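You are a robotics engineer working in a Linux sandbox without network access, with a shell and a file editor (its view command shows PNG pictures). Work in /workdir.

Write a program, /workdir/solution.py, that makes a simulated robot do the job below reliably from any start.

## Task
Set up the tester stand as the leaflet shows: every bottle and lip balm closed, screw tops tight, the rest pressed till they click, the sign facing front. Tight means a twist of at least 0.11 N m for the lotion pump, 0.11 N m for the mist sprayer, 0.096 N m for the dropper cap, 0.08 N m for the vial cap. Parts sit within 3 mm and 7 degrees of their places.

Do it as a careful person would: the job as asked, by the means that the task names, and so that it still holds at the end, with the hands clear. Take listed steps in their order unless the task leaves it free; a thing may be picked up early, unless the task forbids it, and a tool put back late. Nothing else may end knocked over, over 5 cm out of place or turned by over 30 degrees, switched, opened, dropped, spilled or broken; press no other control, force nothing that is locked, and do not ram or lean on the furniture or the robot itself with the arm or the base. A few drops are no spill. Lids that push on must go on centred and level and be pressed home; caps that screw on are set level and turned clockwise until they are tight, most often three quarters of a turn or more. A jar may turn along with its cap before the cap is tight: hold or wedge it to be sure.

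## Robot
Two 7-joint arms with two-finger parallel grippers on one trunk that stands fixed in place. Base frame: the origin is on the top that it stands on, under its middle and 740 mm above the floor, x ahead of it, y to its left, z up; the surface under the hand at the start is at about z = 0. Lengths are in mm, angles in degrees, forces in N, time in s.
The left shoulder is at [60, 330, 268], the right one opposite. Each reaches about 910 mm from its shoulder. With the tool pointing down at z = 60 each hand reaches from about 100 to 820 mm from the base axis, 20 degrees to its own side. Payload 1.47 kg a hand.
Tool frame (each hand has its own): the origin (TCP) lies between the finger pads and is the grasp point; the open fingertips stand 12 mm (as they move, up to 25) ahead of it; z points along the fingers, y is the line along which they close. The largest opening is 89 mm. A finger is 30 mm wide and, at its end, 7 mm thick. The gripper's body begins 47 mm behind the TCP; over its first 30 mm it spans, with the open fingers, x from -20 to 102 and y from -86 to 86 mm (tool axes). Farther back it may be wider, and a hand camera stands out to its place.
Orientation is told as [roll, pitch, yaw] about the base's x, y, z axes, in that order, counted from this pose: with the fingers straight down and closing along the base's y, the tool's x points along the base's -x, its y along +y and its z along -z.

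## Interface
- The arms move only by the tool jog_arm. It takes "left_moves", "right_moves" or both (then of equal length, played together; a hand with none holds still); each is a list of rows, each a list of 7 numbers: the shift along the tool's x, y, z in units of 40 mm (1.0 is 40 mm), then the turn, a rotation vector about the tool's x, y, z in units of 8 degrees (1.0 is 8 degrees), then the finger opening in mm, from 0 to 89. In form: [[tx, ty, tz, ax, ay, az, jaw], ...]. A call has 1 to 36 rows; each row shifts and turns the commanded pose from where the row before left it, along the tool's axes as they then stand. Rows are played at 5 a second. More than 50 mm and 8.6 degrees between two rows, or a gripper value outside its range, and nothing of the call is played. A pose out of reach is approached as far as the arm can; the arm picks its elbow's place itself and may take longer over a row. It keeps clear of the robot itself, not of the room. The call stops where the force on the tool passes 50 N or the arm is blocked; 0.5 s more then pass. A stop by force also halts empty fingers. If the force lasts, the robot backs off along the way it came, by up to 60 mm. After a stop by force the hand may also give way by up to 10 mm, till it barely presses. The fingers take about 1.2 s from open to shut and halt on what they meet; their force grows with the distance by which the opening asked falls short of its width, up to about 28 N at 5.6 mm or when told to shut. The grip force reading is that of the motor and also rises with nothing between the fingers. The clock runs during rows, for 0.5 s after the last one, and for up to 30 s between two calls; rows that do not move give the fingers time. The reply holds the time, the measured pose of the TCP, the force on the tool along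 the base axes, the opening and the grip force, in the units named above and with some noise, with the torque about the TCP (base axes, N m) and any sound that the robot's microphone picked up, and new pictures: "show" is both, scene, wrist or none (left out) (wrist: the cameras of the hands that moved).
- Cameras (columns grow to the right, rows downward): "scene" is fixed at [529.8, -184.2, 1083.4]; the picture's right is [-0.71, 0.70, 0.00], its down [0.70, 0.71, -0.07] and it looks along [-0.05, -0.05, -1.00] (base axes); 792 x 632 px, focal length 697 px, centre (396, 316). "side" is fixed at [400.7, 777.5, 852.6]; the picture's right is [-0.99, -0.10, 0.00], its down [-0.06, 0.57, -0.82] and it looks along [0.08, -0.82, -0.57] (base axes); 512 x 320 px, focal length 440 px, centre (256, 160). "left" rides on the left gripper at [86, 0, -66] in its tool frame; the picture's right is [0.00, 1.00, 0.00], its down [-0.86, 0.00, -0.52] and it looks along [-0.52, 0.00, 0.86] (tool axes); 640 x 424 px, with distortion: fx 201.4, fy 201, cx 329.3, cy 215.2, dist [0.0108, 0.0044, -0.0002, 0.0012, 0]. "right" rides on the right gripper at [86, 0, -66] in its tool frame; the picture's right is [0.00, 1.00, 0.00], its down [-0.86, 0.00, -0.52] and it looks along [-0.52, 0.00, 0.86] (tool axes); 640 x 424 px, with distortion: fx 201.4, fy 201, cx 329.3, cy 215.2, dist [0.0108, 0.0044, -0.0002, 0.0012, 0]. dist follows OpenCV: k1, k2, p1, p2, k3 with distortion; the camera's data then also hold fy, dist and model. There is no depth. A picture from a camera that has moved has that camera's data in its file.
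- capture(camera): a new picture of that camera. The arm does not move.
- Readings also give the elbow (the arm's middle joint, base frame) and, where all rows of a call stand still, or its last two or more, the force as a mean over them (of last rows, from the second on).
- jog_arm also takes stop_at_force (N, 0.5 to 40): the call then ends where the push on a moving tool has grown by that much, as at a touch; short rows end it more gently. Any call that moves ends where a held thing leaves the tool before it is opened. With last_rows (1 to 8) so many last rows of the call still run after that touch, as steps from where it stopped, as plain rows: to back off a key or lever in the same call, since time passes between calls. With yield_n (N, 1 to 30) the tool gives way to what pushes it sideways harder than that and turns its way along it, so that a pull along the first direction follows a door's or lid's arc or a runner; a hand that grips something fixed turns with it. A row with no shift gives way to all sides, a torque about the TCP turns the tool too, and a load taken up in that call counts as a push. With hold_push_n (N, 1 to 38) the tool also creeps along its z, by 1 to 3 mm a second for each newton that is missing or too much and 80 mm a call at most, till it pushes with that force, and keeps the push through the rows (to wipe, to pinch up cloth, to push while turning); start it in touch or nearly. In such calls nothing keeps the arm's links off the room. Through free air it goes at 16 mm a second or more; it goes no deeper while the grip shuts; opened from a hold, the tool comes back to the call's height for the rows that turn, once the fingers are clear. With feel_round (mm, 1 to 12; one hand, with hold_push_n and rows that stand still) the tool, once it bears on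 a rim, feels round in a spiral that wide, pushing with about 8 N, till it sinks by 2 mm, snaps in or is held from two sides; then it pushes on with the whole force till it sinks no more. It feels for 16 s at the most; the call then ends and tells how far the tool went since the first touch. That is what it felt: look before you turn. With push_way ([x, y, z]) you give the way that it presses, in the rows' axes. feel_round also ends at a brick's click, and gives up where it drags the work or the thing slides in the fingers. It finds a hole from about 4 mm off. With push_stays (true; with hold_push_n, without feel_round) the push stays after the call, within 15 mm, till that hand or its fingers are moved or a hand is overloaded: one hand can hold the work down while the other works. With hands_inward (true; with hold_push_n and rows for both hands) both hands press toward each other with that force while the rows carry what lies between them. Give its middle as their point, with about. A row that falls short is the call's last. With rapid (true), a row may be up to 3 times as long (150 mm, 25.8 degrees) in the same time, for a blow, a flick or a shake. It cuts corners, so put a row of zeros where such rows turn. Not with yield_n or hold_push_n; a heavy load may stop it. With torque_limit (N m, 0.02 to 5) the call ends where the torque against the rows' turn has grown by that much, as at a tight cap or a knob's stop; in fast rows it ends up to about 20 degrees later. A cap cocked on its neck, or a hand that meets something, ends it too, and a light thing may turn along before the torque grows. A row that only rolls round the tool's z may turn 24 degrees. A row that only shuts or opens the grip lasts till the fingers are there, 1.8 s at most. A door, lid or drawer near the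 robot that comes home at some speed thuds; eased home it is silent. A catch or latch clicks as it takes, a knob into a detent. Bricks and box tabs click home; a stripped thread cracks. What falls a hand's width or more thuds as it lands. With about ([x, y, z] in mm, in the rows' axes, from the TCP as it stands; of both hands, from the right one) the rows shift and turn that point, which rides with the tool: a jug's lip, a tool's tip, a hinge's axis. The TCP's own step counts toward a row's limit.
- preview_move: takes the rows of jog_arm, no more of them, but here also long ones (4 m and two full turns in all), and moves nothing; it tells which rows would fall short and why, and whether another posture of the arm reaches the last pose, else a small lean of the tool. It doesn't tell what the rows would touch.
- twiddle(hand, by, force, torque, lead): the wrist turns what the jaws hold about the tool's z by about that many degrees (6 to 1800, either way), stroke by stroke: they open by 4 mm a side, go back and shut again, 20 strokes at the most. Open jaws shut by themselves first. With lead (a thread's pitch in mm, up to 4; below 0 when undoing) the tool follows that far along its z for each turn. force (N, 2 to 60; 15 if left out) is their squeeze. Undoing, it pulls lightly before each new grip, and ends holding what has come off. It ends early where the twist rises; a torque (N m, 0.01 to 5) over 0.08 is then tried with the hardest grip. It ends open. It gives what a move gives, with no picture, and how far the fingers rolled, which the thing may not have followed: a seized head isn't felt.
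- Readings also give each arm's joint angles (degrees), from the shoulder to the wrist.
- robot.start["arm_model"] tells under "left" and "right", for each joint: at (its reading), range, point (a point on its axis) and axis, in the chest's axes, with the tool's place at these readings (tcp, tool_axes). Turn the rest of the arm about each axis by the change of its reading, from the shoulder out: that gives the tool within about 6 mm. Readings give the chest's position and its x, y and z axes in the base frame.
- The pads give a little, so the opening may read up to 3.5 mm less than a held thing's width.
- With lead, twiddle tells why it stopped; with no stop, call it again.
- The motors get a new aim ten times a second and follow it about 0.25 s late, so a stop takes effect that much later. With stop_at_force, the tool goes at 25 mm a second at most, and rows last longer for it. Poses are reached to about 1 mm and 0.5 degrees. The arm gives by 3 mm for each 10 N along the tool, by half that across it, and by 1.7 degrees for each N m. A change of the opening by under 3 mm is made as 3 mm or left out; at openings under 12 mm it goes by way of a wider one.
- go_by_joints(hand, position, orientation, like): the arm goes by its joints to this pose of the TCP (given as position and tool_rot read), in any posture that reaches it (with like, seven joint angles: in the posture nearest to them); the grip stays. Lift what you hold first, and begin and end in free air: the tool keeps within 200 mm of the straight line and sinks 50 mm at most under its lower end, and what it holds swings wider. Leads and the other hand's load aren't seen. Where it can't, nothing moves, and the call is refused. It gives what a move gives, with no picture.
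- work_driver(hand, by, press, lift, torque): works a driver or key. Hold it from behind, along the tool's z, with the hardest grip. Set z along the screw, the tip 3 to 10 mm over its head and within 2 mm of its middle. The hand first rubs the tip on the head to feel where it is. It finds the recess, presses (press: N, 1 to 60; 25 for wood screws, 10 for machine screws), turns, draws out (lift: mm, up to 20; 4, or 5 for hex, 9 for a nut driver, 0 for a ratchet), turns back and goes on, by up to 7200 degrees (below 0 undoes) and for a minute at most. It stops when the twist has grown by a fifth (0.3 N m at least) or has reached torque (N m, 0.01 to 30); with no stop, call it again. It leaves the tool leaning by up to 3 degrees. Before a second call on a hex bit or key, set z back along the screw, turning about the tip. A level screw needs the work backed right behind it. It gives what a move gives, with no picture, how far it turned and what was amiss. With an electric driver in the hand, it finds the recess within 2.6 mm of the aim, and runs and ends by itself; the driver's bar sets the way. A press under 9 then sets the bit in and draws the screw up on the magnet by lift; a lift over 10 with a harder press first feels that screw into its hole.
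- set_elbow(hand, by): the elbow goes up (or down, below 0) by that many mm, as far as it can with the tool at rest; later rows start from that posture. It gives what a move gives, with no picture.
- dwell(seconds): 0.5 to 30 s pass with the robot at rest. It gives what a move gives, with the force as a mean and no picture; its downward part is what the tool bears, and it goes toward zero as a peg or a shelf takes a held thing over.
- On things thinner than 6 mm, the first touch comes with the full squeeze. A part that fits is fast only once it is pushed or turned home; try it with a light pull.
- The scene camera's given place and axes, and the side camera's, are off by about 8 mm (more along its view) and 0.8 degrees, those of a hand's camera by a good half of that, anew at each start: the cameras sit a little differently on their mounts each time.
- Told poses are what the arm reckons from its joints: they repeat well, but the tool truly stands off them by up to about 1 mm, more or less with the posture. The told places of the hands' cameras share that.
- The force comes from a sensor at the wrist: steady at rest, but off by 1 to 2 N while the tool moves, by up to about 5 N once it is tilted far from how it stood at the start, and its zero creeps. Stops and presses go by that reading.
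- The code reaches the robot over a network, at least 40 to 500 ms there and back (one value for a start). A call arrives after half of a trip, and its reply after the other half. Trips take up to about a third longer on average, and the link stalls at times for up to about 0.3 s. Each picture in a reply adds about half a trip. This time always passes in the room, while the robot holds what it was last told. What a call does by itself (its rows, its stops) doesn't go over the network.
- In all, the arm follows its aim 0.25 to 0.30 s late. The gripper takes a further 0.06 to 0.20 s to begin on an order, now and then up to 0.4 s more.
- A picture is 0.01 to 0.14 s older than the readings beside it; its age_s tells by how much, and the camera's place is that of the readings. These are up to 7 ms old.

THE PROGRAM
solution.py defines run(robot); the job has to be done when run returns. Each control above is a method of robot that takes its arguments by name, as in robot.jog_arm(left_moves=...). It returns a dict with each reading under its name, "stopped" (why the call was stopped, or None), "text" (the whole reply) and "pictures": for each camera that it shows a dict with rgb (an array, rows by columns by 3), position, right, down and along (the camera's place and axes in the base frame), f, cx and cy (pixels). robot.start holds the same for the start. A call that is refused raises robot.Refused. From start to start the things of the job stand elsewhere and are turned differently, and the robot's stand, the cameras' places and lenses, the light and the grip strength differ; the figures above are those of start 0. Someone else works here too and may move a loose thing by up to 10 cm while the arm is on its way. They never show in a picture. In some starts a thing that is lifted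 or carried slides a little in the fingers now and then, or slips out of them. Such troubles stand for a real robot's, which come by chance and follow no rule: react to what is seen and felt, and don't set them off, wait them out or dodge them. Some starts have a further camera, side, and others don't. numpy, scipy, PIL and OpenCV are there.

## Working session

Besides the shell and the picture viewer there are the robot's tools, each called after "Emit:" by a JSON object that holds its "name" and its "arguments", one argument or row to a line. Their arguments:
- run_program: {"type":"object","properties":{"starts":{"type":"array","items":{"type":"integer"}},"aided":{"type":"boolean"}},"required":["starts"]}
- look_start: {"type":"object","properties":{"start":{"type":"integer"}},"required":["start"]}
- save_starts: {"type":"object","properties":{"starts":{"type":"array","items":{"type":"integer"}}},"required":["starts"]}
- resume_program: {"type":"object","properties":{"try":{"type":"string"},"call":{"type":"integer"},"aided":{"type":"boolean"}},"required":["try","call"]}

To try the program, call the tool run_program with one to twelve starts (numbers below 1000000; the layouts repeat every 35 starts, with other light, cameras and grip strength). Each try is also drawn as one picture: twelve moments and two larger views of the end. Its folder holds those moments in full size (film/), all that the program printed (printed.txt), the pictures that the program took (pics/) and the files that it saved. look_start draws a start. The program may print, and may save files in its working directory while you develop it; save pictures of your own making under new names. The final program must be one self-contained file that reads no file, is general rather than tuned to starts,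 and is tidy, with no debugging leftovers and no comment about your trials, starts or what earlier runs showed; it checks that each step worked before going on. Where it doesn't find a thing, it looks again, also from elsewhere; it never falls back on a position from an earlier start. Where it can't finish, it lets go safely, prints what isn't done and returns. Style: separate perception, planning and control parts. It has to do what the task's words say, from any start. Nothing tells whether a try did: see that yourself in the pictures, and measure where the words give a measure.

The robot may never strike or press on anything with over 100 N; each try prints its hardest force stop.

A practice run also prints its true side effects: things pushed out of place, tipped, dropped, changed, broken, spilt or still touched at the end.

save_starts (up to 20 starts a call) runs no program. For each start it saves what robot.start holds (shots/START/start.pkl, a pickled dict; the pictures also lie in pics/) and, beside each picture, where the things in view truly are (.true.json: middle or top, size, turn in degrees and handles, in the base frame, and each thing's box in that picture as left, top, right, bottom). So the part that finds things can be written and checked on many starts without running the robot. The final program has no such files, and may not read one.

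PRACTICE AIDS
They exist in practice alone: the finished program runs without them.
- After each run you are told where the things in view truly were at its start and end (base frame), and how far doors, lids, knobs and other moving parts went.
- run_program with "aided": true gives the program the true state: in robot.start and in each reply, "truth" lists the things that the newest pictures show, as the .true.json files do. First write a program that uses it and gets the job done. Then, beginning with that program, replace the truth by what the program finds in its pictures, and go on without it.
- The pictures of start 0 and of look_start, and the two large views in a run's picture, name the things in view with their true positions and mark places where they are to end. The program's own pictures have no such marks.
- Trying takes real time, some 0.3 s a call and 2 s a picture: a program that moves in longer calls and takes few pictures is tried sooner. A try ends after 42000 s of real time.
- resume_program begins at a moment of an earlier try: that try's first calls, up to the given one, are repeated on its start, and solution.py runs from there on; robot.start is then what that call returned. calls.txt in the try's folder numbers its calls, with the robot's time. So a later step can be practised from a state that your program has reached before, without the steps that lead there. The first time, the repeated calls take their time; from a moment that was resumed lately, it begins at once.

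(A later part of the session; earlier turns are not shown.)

View /workdir/pics/m.png

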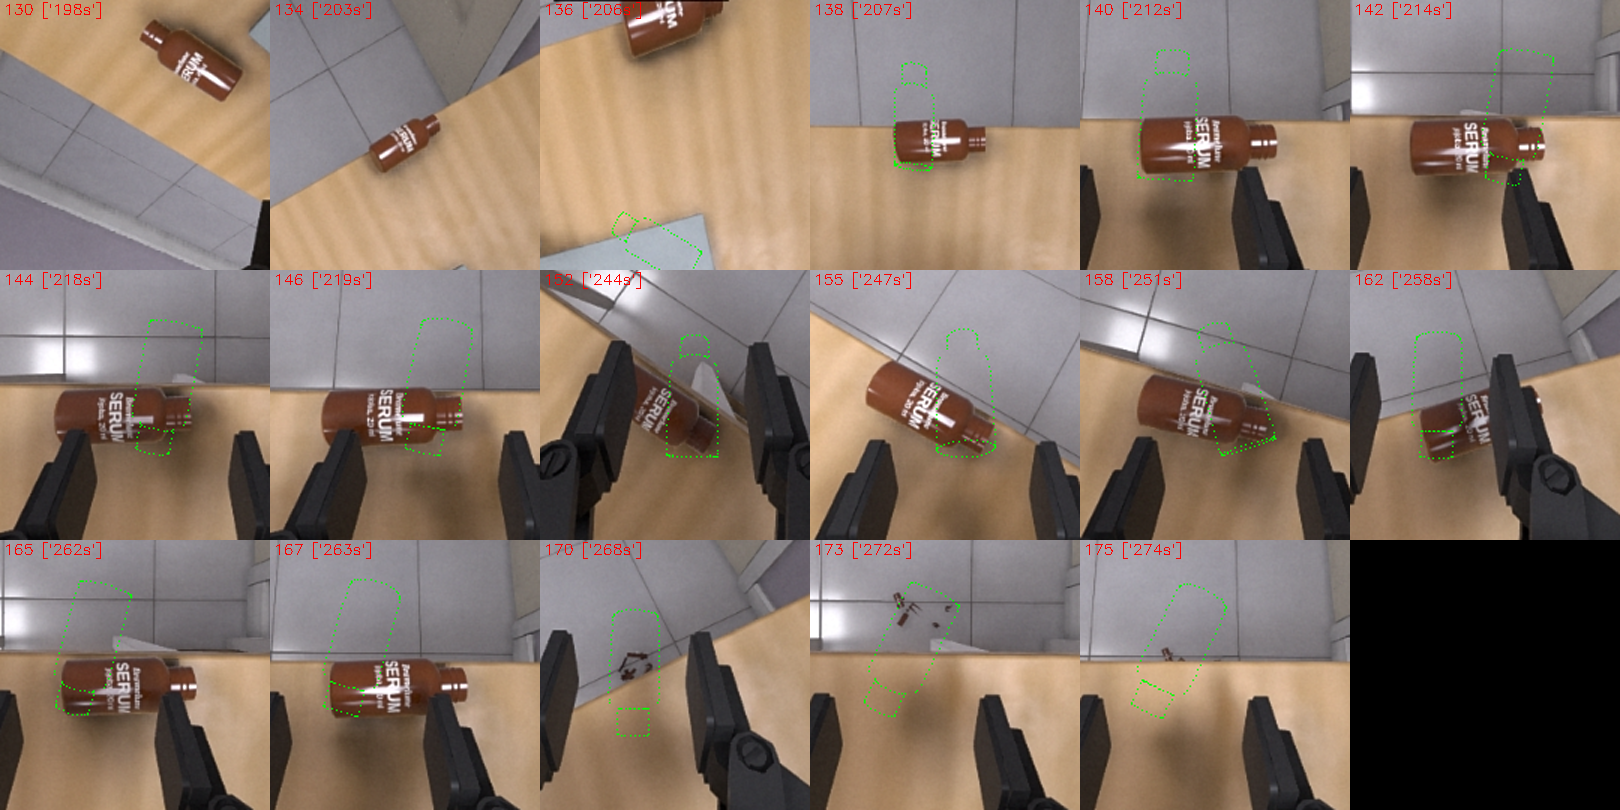

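```bash
cd /workdir/dev; cat src/d3_search.py
```

```text
from d2_parts import *
# ======================================================================================================================
# PERCEPTION: finding parts by their colours
# ======================================================================================================================

# Brightness and its spread; red and blue; their spread along and across that hue. See shades().
PAINTS = {"white": (0.2, 0.26, 0.05, -0.02, 0.024, 0.016), "clear": (0.16, 0.13, 0.005, -0.003, 0.022, 0.015),
          "silver": (-0.05, 0.34, 0.05, -0.005, 0.05, 0.035), "black": (-0.95, 0.3, 0.045, 0.01, 0.04, 0.035),
          "gold": (-0.2, 0.36, 0.24, -0.41, 0.14, 0.04), "amber": (-0.8, 0.28, 0.42, -0.22, 0.17, 0.08),
          "teal": (-0.33, 0.26, -0.48, 0.03, 0.13, 0.03), "blue": (-0.88, 0.28, -0.11, 0.45, 0.14, 0.045),
          "pink": (-0.38, 0.24, 0.48, -0.05, 0.09, 0.035), "yellow": (-0.12, 0.22, 0.19, -0.72, 0.18, 0.04),
          "green": (-0.16, 0.22, -0.15, -0.54, 0.13, 0.04), "purple": (-0.54, 0.3, 0.29, 0.39, 0.12, 0.045)}
SLANTS = 6                                       # directions of edges that are told apart
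LAYERS = [*PAINTS, *["edge"] * SLANTS, "in view", "dark"]
EDGE = LAYERS.index("edge")
INSIDE, AROUND = 80, 36
GREYS = ("white", "clear", "silver")
SEE_THROUGH = {"clear": 0.12, "silver": 0.1, "amber": 0.6}           # the share of the ground's hue that a paint takes on
# The same for the mat, the bench and the robot's mat.
GROUNDS = np.float32([(0.0, 0.035, 0.002, 0.0, 0.012, 0.012), (0.0, 0.05, 0.24, -0.31, 0.04, 0.02),
                      (-0.39, 0.05, 0.01, 0.03, 0.018, 0.018)])


def bell(values, middle, spread):
    return np.exp(-0.5 * np.minimum(((values - middle) / spread) ** 2, 60)) / (2.507 * spread)


def hue_density(colours, red, blue, lengthwise, across):
    c, s = unit([red, blue]).tolist()
    return (bell(colours[1] * c + colours[2] * s, red * c + blue * s, lengthwise)
            * bell(colours[2] * c - colours[1] * s, 0.0, across))


def edge_frame(slant):
    """For a small square of pixels, their distances along and across an edge in one of the SLANTS directions."""
    return np.tensordot(turn(2, -180 * slant / SLANTS)[:2, :2], np.indices((17, 17))[::-1] - 8, 1)


def edge_filter(slant):
    """Gives the height of a sharp step in that direction, and nothing for an even slope."""
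    lengthwise, across = edge_frame(slant)
    narrow, wide = (across * bell(across, 0, width) * bell(lengthwise, 0, 2.0) for width in (1.0, 2.8))
    kernel = narrow / np.sum(narrow * across) - wide / np.sum(wide * across)
    return np.float32(kernel / np.sum(kernel * np.clip(across / 2.5, -0.5, 0.5)))


def backdrop(view, world):
    """What each pixel would show without the parts.

    Returns how far (mm) it lies outside each of the GROUNDS, whether it shows a post, and whether anything else.
    """
    rows, columns = view.rgb.shape[:2]
    rays = view.rays(np.stack(np.meshgrid(np.arange(0.5, columns, 2), np.arange(0.5, rows, 2)), -1)).reshape(-1, 3)
    on_mat, on_bench = (view.eye + rays * ((view.eye[2] - z) / np.maximum(-rays[:, 2], 0.1))[:, None]
                        for z in world.stand[2, 3] + np.array([MAT_TOP, 0]))
    local = np.linalg.inv(world.stand)
    off_mat = outside(carry(local, on_mat), MAT)
    off_robot_mat = outside(on_bench @ world.stand[:3, :3], ROBOT_MAT)
    covered = ((view.screens + bench_screens(world, 1.5, posts=False)).hide(view.eye, on_mat)
               | (outside(carry(local, on_mat), MAT_PRINT) < 0) | (outside(carry(local, on_bench), BENCH) > -3))
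    layers = (off_mat, -np.minimum(off_mat, off_robot_mat), off_robot_mat,
              post_screens(world, 1.0).hide(view.eye, on_mat), covered)
    layers = np.stack([cv2.resize(np.float32(a).reshape(rows // 2, -1), (columns, rows)) for a in layers])
    return layers[:3], layers[3] > 0.2, layers[4] > 0.2


def shades(view, ground, bare):
    """Each pixel's colour as (brightness, red, blue) in logarithms, and that of the ground around it.

    Brightness counts from that of the mat in the same light, and red and blue from the mat's grey, so that neither
    shadows nor the camera's colour cast matter. ground tells which of the GROUNDS lies behind a pixel, and bare whether
    nothing known covers it.
    """
    red, green, blue = np.log(cv2.GaussianBlur(view.rgb, (3, 3), 0.7).astype(np.float32) + 12).transpose(2, 0, 1)
    own, plain = np.stack([green, red - green, blue - green]), GROUNDS[:, [0, 2, 3]][ground].transpose(2, 0, 1)
    sampled = bare & (ground == 0) if np.sum(bare & (ground == 0)) > 2000 else bare
    own[1:] -= np.median((own - plain)[1:, sampled], axis=1)[:, None, None]
    light = (own - plain).transpose(1, 2, 0)
    usable = np.float32(bare & (np.hypot(light[..., 1], light[..., 2]) < 0.04 + 0.06 * (ground > 0)))[..., None]
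    window = int(np.clip(30 * view.focal[0] / view.eye[2], 10, 50)) * 2 + 1
    spread = cv2.blur(cv2.blur(np.dstack([light * usable, usable]), (window, window)), (window, window))
    filled = np.where(usable, light, spread[..., :3] / (spread[..., 3:] + 1e-4))
    offset, scale = np.float32([3.2, -0.25, -0.25]), np.float32([100, 500, 500])
    light = cv2.medianBlur(((filled - offset) * scale + 0.5).clip(0, 255).astype(np.uint8), window) / scale + offset
    own[0] -= light[..., 0]
    return own, light[..., 1:].transpose(2, 0, 1)


@lru_cache(maxsize=None)
def sprite(kind, standing):
    """What a part shows from directions 0, 10 ... 180 degrees off its axis, the eye being on the side of its x.

    Returns, for each direction, points counted from its middle, their layers of evidence and the area shown. The points
    are INSIDE ones on its face, then AROUND ones on its outline and as many just beyond it. Of a clear cover that stands
    on end only the closed end catches the light.
    """
    skin = kind.skin(0.6)
    if kind.clear and standing:
        skin = skin[skin[:, 2] > kind.height - 0.1]
    levels, names = zip(*kind.paints)
    paint = np.array([LAYERS.index(name) for name in names])[np.searchsorted(levels, skin[:, 2] - 1e-6)]
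    if names == ("silver",):
        paint[(skin[:, 2] == kind.mouth[0]) & (np.hypot(*skin[:, :2].T) < kind.mouth[1])] = LAYERS.index("black")
    points, layers, areas = [], [], []
    for slant in range(0, 181, 10):
        local = (skin - UP * kind.middle) @ turn(1, slant)
        order = np.argsort(-local[:, 2])
        shown = order[np.unique(np.round(local[order, :2]) @ [1000, 1], return_index=True)[1]]
        shape = np.zeros((200, 200), np.uint8)
        shape[tuple(np.round(local[shown, 1::-1] + 100).astype(int).T)] = 1
        chosen = [evenly(shown, INSIDE)]
        flat = [local[chosen[0], :2]]
        for size in (1, 7):
            grown = cv2.dilate(shape, cv2.getStructuringElement(cv2.MORPH_ELLIPSE, (size, size)))
            contours, _ = cv2.findContours(grown, cv2.RETR_EXTERNAL, cv2.CHAIN_APPROX_NONE)
            flat.append(evenly(np.vstack(contours)[:, 0], AROUND) - 100.0)
            chosen.append(shown[np.linalg.norm(flat[-1][:, None] - local[shown, :2], axis=2).argmin(1)])
        points.append(np.c_[np.vstack(flat), local[np.concatenate(chosen), 2]] @ turn(1, slant).T)
        layers.append(np.r_[paint[chosen[0]], [EDGE] * AROUND, paint[chosen[2]]])
        areas.append(len(shown))
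    return np.float32(points), np.array(layers), np.float32(areas)


def evenly(items, count):
    return items[((np.arange(count) + 0.5) * len(items) / count).astype(int)]


class Evidence:
    """For each paint, how much likelier each pixel of a view shows it than the bare bench: log odds, in tenths."""

    def __init__(self, view, world):
        self.view = view
        off_grounds, post, covered = backdrop(view, world)
        ground = off_grounds.argmin(0)
        own, tint = shades(view, ground, ~covered & ~post)
        hues, bare = own - np.concatenate([0 * tint[:1], tint]), 1.0
        for off, (level, spread, *hue) in zip(off_grounds, GROUNDS.tolist()):
            shaded = bell(own[0], level - 0.15, 0.2) * (own[0] < level)
            bare += (off < 6) * (0.8 * bell(own[0], level, spread) + 0.25 * shaded) * hue_density(hues, *hue)
        self.odds = np.full((len(LAYERS), *ground.shape), 10, np.int8)
        plain = GROUNDS[:, [0, 2, 3]][ground].transpose(2, 0, 1)
        for layer, (name, paint) in zip(self.odds, PAINTS.items()):
            pure, at_edge = (bell(c[0], *paint[:2]) * hue_density(c - SEE_THROUGH.get(name, 0) * plain, *paint[2:])
                             for c in (own, own + 0.7 * (own - plain)))
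            layer[:] = 10 * np.log((0.8 * pure + 0.5 * at_edge) / bare + (0.25 if name == "clear" else 0.06))
            layer[post] = 0 if name in GREYS else np.maximum(layer[post], 0)
        for slant, layer in enumerate(self.odds[EDGE:EDGE + SLANTS]):
            step = np.sqrt(sum(cv2.filter2D(channel, -1, edge_filter(slant)) ** 2 for channel in own))
            grain = [np.median(step[::4, ::4][(ground == k)[::4, ::4]]) if np.any(ground[::4, ::4] == k) else 0
                     for k in range(len(GROUNDS))]
            crest = step / cv2.dilate(step + 1e-6, np.uint8(np.abs(edge_frame(slant)[0, 5:-5, 5:-5]) < 0.6))
            layer[:] = np.clip(20 * np.log(step / (2.4 * np.float32(grain)[ground] + 0.012) + 0.1), -15, 25)
            layer[:] = np.minimum(layer, np.clip(90 * (crest - 0.62), -5, 25))
        self.odds[EDGE:EDGE + SLANTS, cv2.dilate(np.uint8(post), np.ones((3, 3))) > 0] = 0
        self.odds[LAYERS.index("dark")] *= (own[0] < plain[0] - 0.18) & ~post
        covered[[0, -1]] = covered[:, [0, -1]] = True
        self.odds[:, covered] = 0

    def look_up(self, layers, pixels):
        _, rows, columns = self.odds.shape
        pixels = (pixels + 0.5).astype(np.int32)
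        return self.odds[layers, pixels[..., 1].clip(0, rows - 1), pixels[..., 0].clip(0, columns - 1)]

    def weight(self, points):
        return np.minimum((250 / np.linalg.norm(points - self.view.eye, axis=-1)) ** 2, 2)

    def explain(self, kind, pose):
        """Takes the pixels that a part covers out of the search."""
        if kind.length:
            pieces = [box(-kind.length / 2 - 4, kind.length / 2 + 4, -7, 7, 0, kind.height + 4, 30)]
        else:
            pieces = [np.vstack([ring(r0 + 1.5, z0 - 1.5, 12), ring(r1 + 1.5, z1 + 1.5, 12)])
                      for (z0, r0), (z1, r1) in zip(kind.profile, kind.profile[1:])]
        covered = np.zeros(self.odds.shape[1:], np.uint8)
        for piece in pieces:
            pixels = self.view.project(carry(pose, piece))
            if self.view.frames(pixels).any():
                cv2.fillConvexPoly(covered, cv2.convexHull((pixels + 0.5).astype(np.int32)), 1)
        self.odds[:, covered > 0] = 0

    def support(self, kind, middles, axes, only=""):
        """Log odds times area for parts at these middles and axes; or only their area that is "in view" or "dark"."""
        points, layers, areas = sprite(kind, bool(abs(axes[0, 2]) > 0.95))
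        toward = unit(self.view.eye - middles)
        cosine = np.sum(toward * axes, -1, keepdims=True)
        row = np.round(np.degrees(np.arccos(cosine[:, 0].clip(-1, 1))) / 10).astype(int)
        side = unit(toward - cosine * axes + [1e-4, 2e-4, 0])
        frame = np.stack([side, np.cross(axes, side), axes], 1).astype(np.float32)
        pixels, layers = self.view.project(np.float32(middles[:, None]) + points[row] @ frame), layers[row]
        rim = pixels[:, INSIDE:-AROUND]
        slants = azimuth(np.roll(rim, 1, 1) - np.roll(rim, -1, 1)) * SLANTS / 180
        layers[:, INSIDE:-AROUND] += np.round(slants).astype(int) % SLANTS
        odds = self.look_up(LAYERS.index(only) if only else layers, pixels)
        odds[:, -AROUND:] = np.maximum(odds[:, -AROUND:], 0)
        face, outline, spill = (part.mean(1) / 10 for part in np.split(odds, [INSIDE, INSIDE + AROUND], axis=1))
        colour, doubt = face - spill, np.maximum(face - spill - 2 * np.maximum(outline, 0), 0)
        mean = face if only else colour - 0.7 * doubt + 1.3 * outline
        return mean * areas[row] * self.weight(middles)


@dataclass
class Sighting:
    kind: Kind
    middle: np.ndarray
    axis: np.ndarray
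    score: float
    area: float
    dark: float                                  # the part of that area that is darker than the ground

    @property
    def pose(self):
        return along(self.middle - self.axis * self.kind.middle, self.axis)

    def overlaps(self, other):
        """Whether the two would have to fill the same space."""
        cores = [carry(s.pose, [UP * z for z in steps(min(6, s.kind.middle), s.kind.height - 6, 4)]) for s in (self, other)]
        radii = [np.interp(steps(min(6, s.kind.middle), s.kind.height - 6, 4), *np.transpose(s.kind.profile))
                 for s in (self, other)]
        return (np.linalg.norm(cores[0][:, None] - cores[1], axis=2) < 0.7 * (radii[0][:, None] + radii[1])).any()

    @property
    def worth(self):
        """Its rank among rivals: by score and cleanness, and lower for a squat part on its side, which is rare.

        Metal shows dark streaks, which clear plastic does not.
        """
        rare = self.kind.height < self.kind.width and abs(self.axis[2]) < 0.95
        streaks = (self.dark / max(self.area, 1) - 0.08) / 0.06
        likeness = {"silver": 0.5 + streaks, "clear": 0.5 - streaks}.get(self.kind.paints[-1][1], 1)
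        likeness = np.clip(likeness, 0.1, 1) if len(self.kind.paints) == 1 else 1
        return self.score * abs(self.score) / max(self.area, 1) * likeness * (0.5 if rare else 1)

    @property
    def in_view(self):
        """How much of it was seen, in units of its cross-section."""
        return self.area / (np.pi * self.kind.width ** 2 / 4)

    @property
    def plausible(self):
        """Whether enough of it was seen, and that clearly enough, to believe in it."""
        return self.in_view > 0.35 and self.score > 0.6 * self.area


class Search:
    """Looks for parts in several views of one region, the surest first; what one part explains, no other may claim."""

    CELL = 2.5

    def __init__(self, views, world, known, centre=None, radius=np.inf):
        self.world, self.evidence = world, [Evidence(view, world) for view in views]
        for name, pose in known:
            self.explain(KINDS[name], pose)
        x0, x1, y0, y1 = BENCH
        if centre is not None:
            x, y, _ = carry(np.linalg.inv(world.stand), centre)
            x0, x1, y0, y1 = x - radius, x + radius, y - radius, y + radius
        grid = sheet(x0, x1, y0, y1, 0, self.CELL)
        self.grid = carry(world.stand, grid).reshape(len(np.unique(grid[:, 1])), -1, 3).astype(np.float32)
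        self.grid[..., 2] = world.ground(self.grid)

    def explain(self, kind, pose):
        for evidence in self.evidence:
            evidence.explain(kind, pose)

    def support(self, kind, middles, axes, only=""):
        middles, axes = (a.reshape(-1, 3) for a in np.broadcast_arrays(middles, axes))
        return sum(evidence.support(kind, middles, axes, only) for evidence in self.evidence)

    def sighting(self, kind, middle, axis):
        return Sighting(kind, middle, axis, *[self.support(kind, middle, axis, only)[0] for only in ("", *LAYERS[-2:])])

    def blots(self, paint, height, size, round_top=False):
        """The few spots on the ground above which, at that height, a patch of paint of about that size shows best."""
        points = self.grid + np.float32(UP * height)

        face = outline = 0
        for evidence in self.evidence:
            pixels, weight = evidence.view.project(points), np.float32(evidence.weight(points))
            face += weight * evidence.look_up(LAYERS.index(paint), pixels)
            if round_top:
                outline += weight * np.max([evidence.look_up(EDGE + k, pixels) for k in range(SLANTS)], 0)
        total = cv2.GaussianBlur(face, (0, 0), size / 4 / self.CELL)
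        if round_top:
            hoop = bell(np.hypot(*np.indices((19, 19)) - 9) * self.CELL, size / 2, 1.0)
            outline = cv2.filter2D(outline, -1, hoop / hoop.sum())
            total = np.minimum(0.5 * total, np.maximum(outline, 0)) + outline
        peaks = np.flatnonzero((total == cv2.dilate(total, np.ones((9, 9)))) & (total != 0))
        return self.grid.reshape(-1, 3)[peaks[np.argsort(-total.ravel()[peaks])[:8]]].astype(float)

    def guesses(self, kind):
        """Rough (middle, axis) pairs, for all the ways in which the part can rest."""
        radius, tries = max(r for _, r in kind.profile), []
        headings = direction(np.arange(0.0, 360, 12))
        for (low, _), (high, paint) in zip([(0, ""), *kind.paints], kind.paints):
            size = 2 * np.interp(steps(low + 0.2, high, 2), *np.transpose(kind.profile)).max()
            if high - low > 10 and size > 9:
                slides = (kind.middle - steps(low + size / 3, max(high - size / 3, low + size / 3), 4))[:, None, None]
                tries += [(spot + UP * radius + slides * headings, headings) for spot in self.blots(paint, radius, size)]
        paint = next(name for level, name in kind.paints if level >= kind.middle)
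        ends = [(kind.middle, UP)] * kind.stands + [(kind.height - kind.middle, -UP)] * (paint in GREYS[1:])
        for height, axis in ends:
            showing, span = kind.height * (1 + axis[2] * kind.clear) / 2, max(4, kind.height / 6)
            tries += [(spot + sheet(-span, span, -span, span, height, max(span / 4, 2)), axis)
                      for spot in self.blots(paint, showing, kind.width, kind.clear)]
        if kind.profile[0][1] < 5.5:
            tries += [(carry(self.world.stand, (x, y, MAT_TOP + 3 + kind.middle)), UP) for x, y, *_ in POSTS[:4]]
        found = []
        for middles, axes in tries:
            middles, axes = (a.reshape(-1, 3) for a in np.broadcast_arrays(middles, axes))
            score = self.support(kind, middles, axes)
            found.append((score.max(), middles[score.argmax()], axes[score.argmax()]))
        return [guess[1:] for guess in sorted(found, key=lambda guess: -guess[0])[:7] if guess[0] > 0]

    def climb(self, kind, middle, axis):
        """Improves a guess by small steps. A lying part may also be raised or pitched a little, at a price."""
        lying = abs(axis[2]) < 0.95
        x = np.r_[middle, azimuth(axis), 90 - angle_between(axis, UP)]
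        level = np.r_[self.world.ground(middle) + max(r for _, r in kind.profile), 0] if lying else x[[2, 4]]
        moves = np.diag([1, 1, 0.7, 140 / kind.height, 100 / kind.height])[[0, 1, 2, 3, 4] if lying else [0, 1]]
        moves = np.vstack([0 * moves[:1], moves, -moves])
        for size in (3.0, 1.5, 0.75):
            for _ in range(6):
                tried = x + size * moves
                score = self.support(kind, tried[:, :3], direction(tried[:, 3], tried[:, 4]))
                best = np.argmax(score - np.abs(score) * (np.abs(tried[:, [2, 4]] - level) @ [0.008, 0.002]))
                x = tried[best]
                if best == 0:
                    break
        return self.sighting(kind, x[:3], direction(x[3], x[4]))

    def sightings(self, kind):
        guesses = self.guesses(kind)
        if kind.name in self.world.parts:
            guesses.append((self.world.middle(kind.name), self.world.parts[kind.name][:3, 2]))
        found = [self.climb(kind, *guess) for guess in guesses]
        lying = [s for s in found if abs(s.axis[2]) < 0.95 and kind.height < 70]
        return found + [self.climb(kind, s.middle + s.axis * (kind.height - 2 * kind.middle), -s.axis) for s in lying]

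    def find(self, names):
        """The sightings of as many of these parts as can be seen."""
        found = {}
        while len(found) < len(names):
            hopefuls = [s for name in names if name not in found for s in self.sightings(KINDS[name])
                        if s.plausible and not self.world.shut_off(s.middle)]
            sure = []
            for hopeful in share_out(hopefuls):
                now = self.sighting(hopeful.kind, hopeful.middle, hopeful.axis)
                if now.plausible and now.score > 0.75 * hopeful.score:
                    sure.append(now)
                    self.explain(now.kind, now.pose)
            if not sure:
                break
            found.update({s.kind.name: s for s in sure})
        return found


def share_out(sightings):
    """At most one sighting for each part and each spot, chosen so that they score most together; the best first."""
    spots, names, table = [], sorted({s.kind.name for s in sightings}), {}
    for s in sorted(sightings, key=lambda s: -s.worth):
        spot = next((i for i, first in enumerate(spots) if first.overlaps(s)), len(spots))
        spots += [s] * (spot == len(spots))
        table.setdefault((names.index(s.kind.name), spot), s)
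    worth = np.zeros((len(names), len(spots)))
    for place, s in table.items():
        worth[place] = s.worth
    chosen = [table[place] for place in zip(*linear_sum_assignment(worth, maximize=True)) if place in table]
    return sorted(chosen, key=lambda s: -s.worth)
```

```bash
cd /workdir; ls dev dev/src; wc dev/src/*; ls runs | tail -15
```

```text
# NOTES (keep up to date; context gets compacted)
## Task facts
Leaflet steps (keep order): 1 stand (already there) 2 bottles into upper holes (lotion,mist,serum,vial from -u to +u) 3 pump/sprayer/dropper (screw), roller (press)
4 wide cover(lotion), slim cover(mist), vial cap(screw) 5 tubes pink,yellow,green,purple 6 balm caps (same colours) 7 sign in slot. No labels in leaflet -> yaw free.
Stand frame S: origin stand centre on table, u = base yaw 135, v = back (base 225). start0 origin (515.55,-332.75); starts 1,14,25,31: (480.4,-296.9).
Stand u+-130, v -75..75, step at v=-15, z 30 / 50; upper holes v=16.4 u=-92,-24,40,98 r=21,18,15,11.3 floor z=34; lower holes v=-43.6 u=+-30,+-90 r 9.3; slot v 56.8..64.2 u+-86
Mat u+-360, v -180..140, z=8 (things on it wake and roll slowly once anything on it is touched). Sign starts at v=120 (170x4x110, z 8..118). Table: v>-228,u>-505. Wall v~565, cork board ~535 (elbow hit it at v=482!).
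Posts (u,v,top): A(173,87,~102) B(252,90, holds sprayer) C(318,90,66) D(295,21.5,20); rings r~12.5 h~16 at u=-185.5,-245.5 v=-55.5; u=-186,-246,-306 v=11.4
Truth list lacks balm caps; its yaw is useless for lying things. Lying at start: pump,dropper,roller,vial cap,slim cover nearly always; wide cover, serum, vial, tubes sometimes.
## Robot
xArm7; j7 dead zone when camera side points to own shoulder. jog = min-norm IK (predictable), go_by_joints = linear in joints. tip(w)=sqrt(3025-(w/2-9)^2)-30.
TR(yaw,tilt): tilt>0 camera side up; camera side dir = yaw+180. Camera looks straight down at tilt 31. Table-level tilt range about -40..65.
Hand cam mount error up to 9 mm along view, f 0.5%, centre 1-2 px: calibrate on the stand edges (0.2 px).
Exploration helpers: dev/xk.py, dev/xv.py (not for the final file). Write logs to a file (printed tail costs tokens). Each run reply costs ~1.3k tokens per start.
dev:
__pycache__
a1.py
a2.py
armfit.py
build.py
cal1.py
cal2.py
cal3.py
collect.py
crop.py
dry.py
drycollect.py
dryjob.py
dryreal.py
ds.py
e1.py
e2.py
e3.py
e4.py
e5.py
ed.py
exp.py
g.sh
harness.py
hd.py
hd031.pkl
hl.py
lg.sh
measure.py
mk_surveys.py
mont.py
old
out.txt
param.txt
pics.pkl
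prof.py
rect.py
resume.txt
rl.py
rolls.py
show.py
src
sv.py
t1.py
t2.py
t3.py
t4.py
t5.py
t6.py
t7.py
t8.py
tclose.py
thard.py
top.py
tposes.py
tr.sh
track.py
tsearch.py
tshort.py
tsight.py
tsign.py
tsign2.py
tsv.py
u1.py
u2.py
u3.py
u4.py
u5.py
u6.py
u7.py
v1.py
v10.py
v2.py
v3.py
v4.py
v5.py
v6.py
v7.py
v8.py
v9.py
w1.py
w2.py
w3.py
w4.py
w5.py
w6.py
w7.py
w8.py
widths.py
worlds
x1.py
x2.py
xk.py
xv.py
y1.py
y2.py
y3.py
y4.py
y5.py
y6.py
y7.pkl
y7.py
y8.py
y9.py

dev/src:
__pycache__
a_geometry.py
b_robot.py
c_things.py
d2_parts.py
d3_search.py
d4_judge.py
d_vision.py
e_planning.py
f_control.py
g_scout.py
h_skills.py
i_job.py
      0       0       0 dev/src/__pycache__
    169     886    6360 dev/src/a_geometry.py
    125     940    7273 dev/src/b_robot.py
    194    1406   11067 dev/src/c_things.py
     85     610    4792 dev/src/d2_parts.py
    368    2609   21146 dev/src/d3_search.py
    236    1652   12874 dev/src/d4_judge.py
    410    2782   21716 dev/src/d_vision.py
    664    4299   34916 dev/src/e_planning.py
    218    1055   10111 dev/src/f_control.py
    148     885    8394 dev/src/g_scout.py
    348    1988   18837 dev/src/h_skills.py
    163     784    8018 dev/src/i_job.py
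   3128   19896  165504 total
032_start3
032_start5
032_start6
032_start7
032_start9
033_start0
033_start10
033_start14
033_start15
033_start16
033_start17
033_start18
033_start19
033_start20
033_start21wc: dev/src/__pycache__: Is a directory
```

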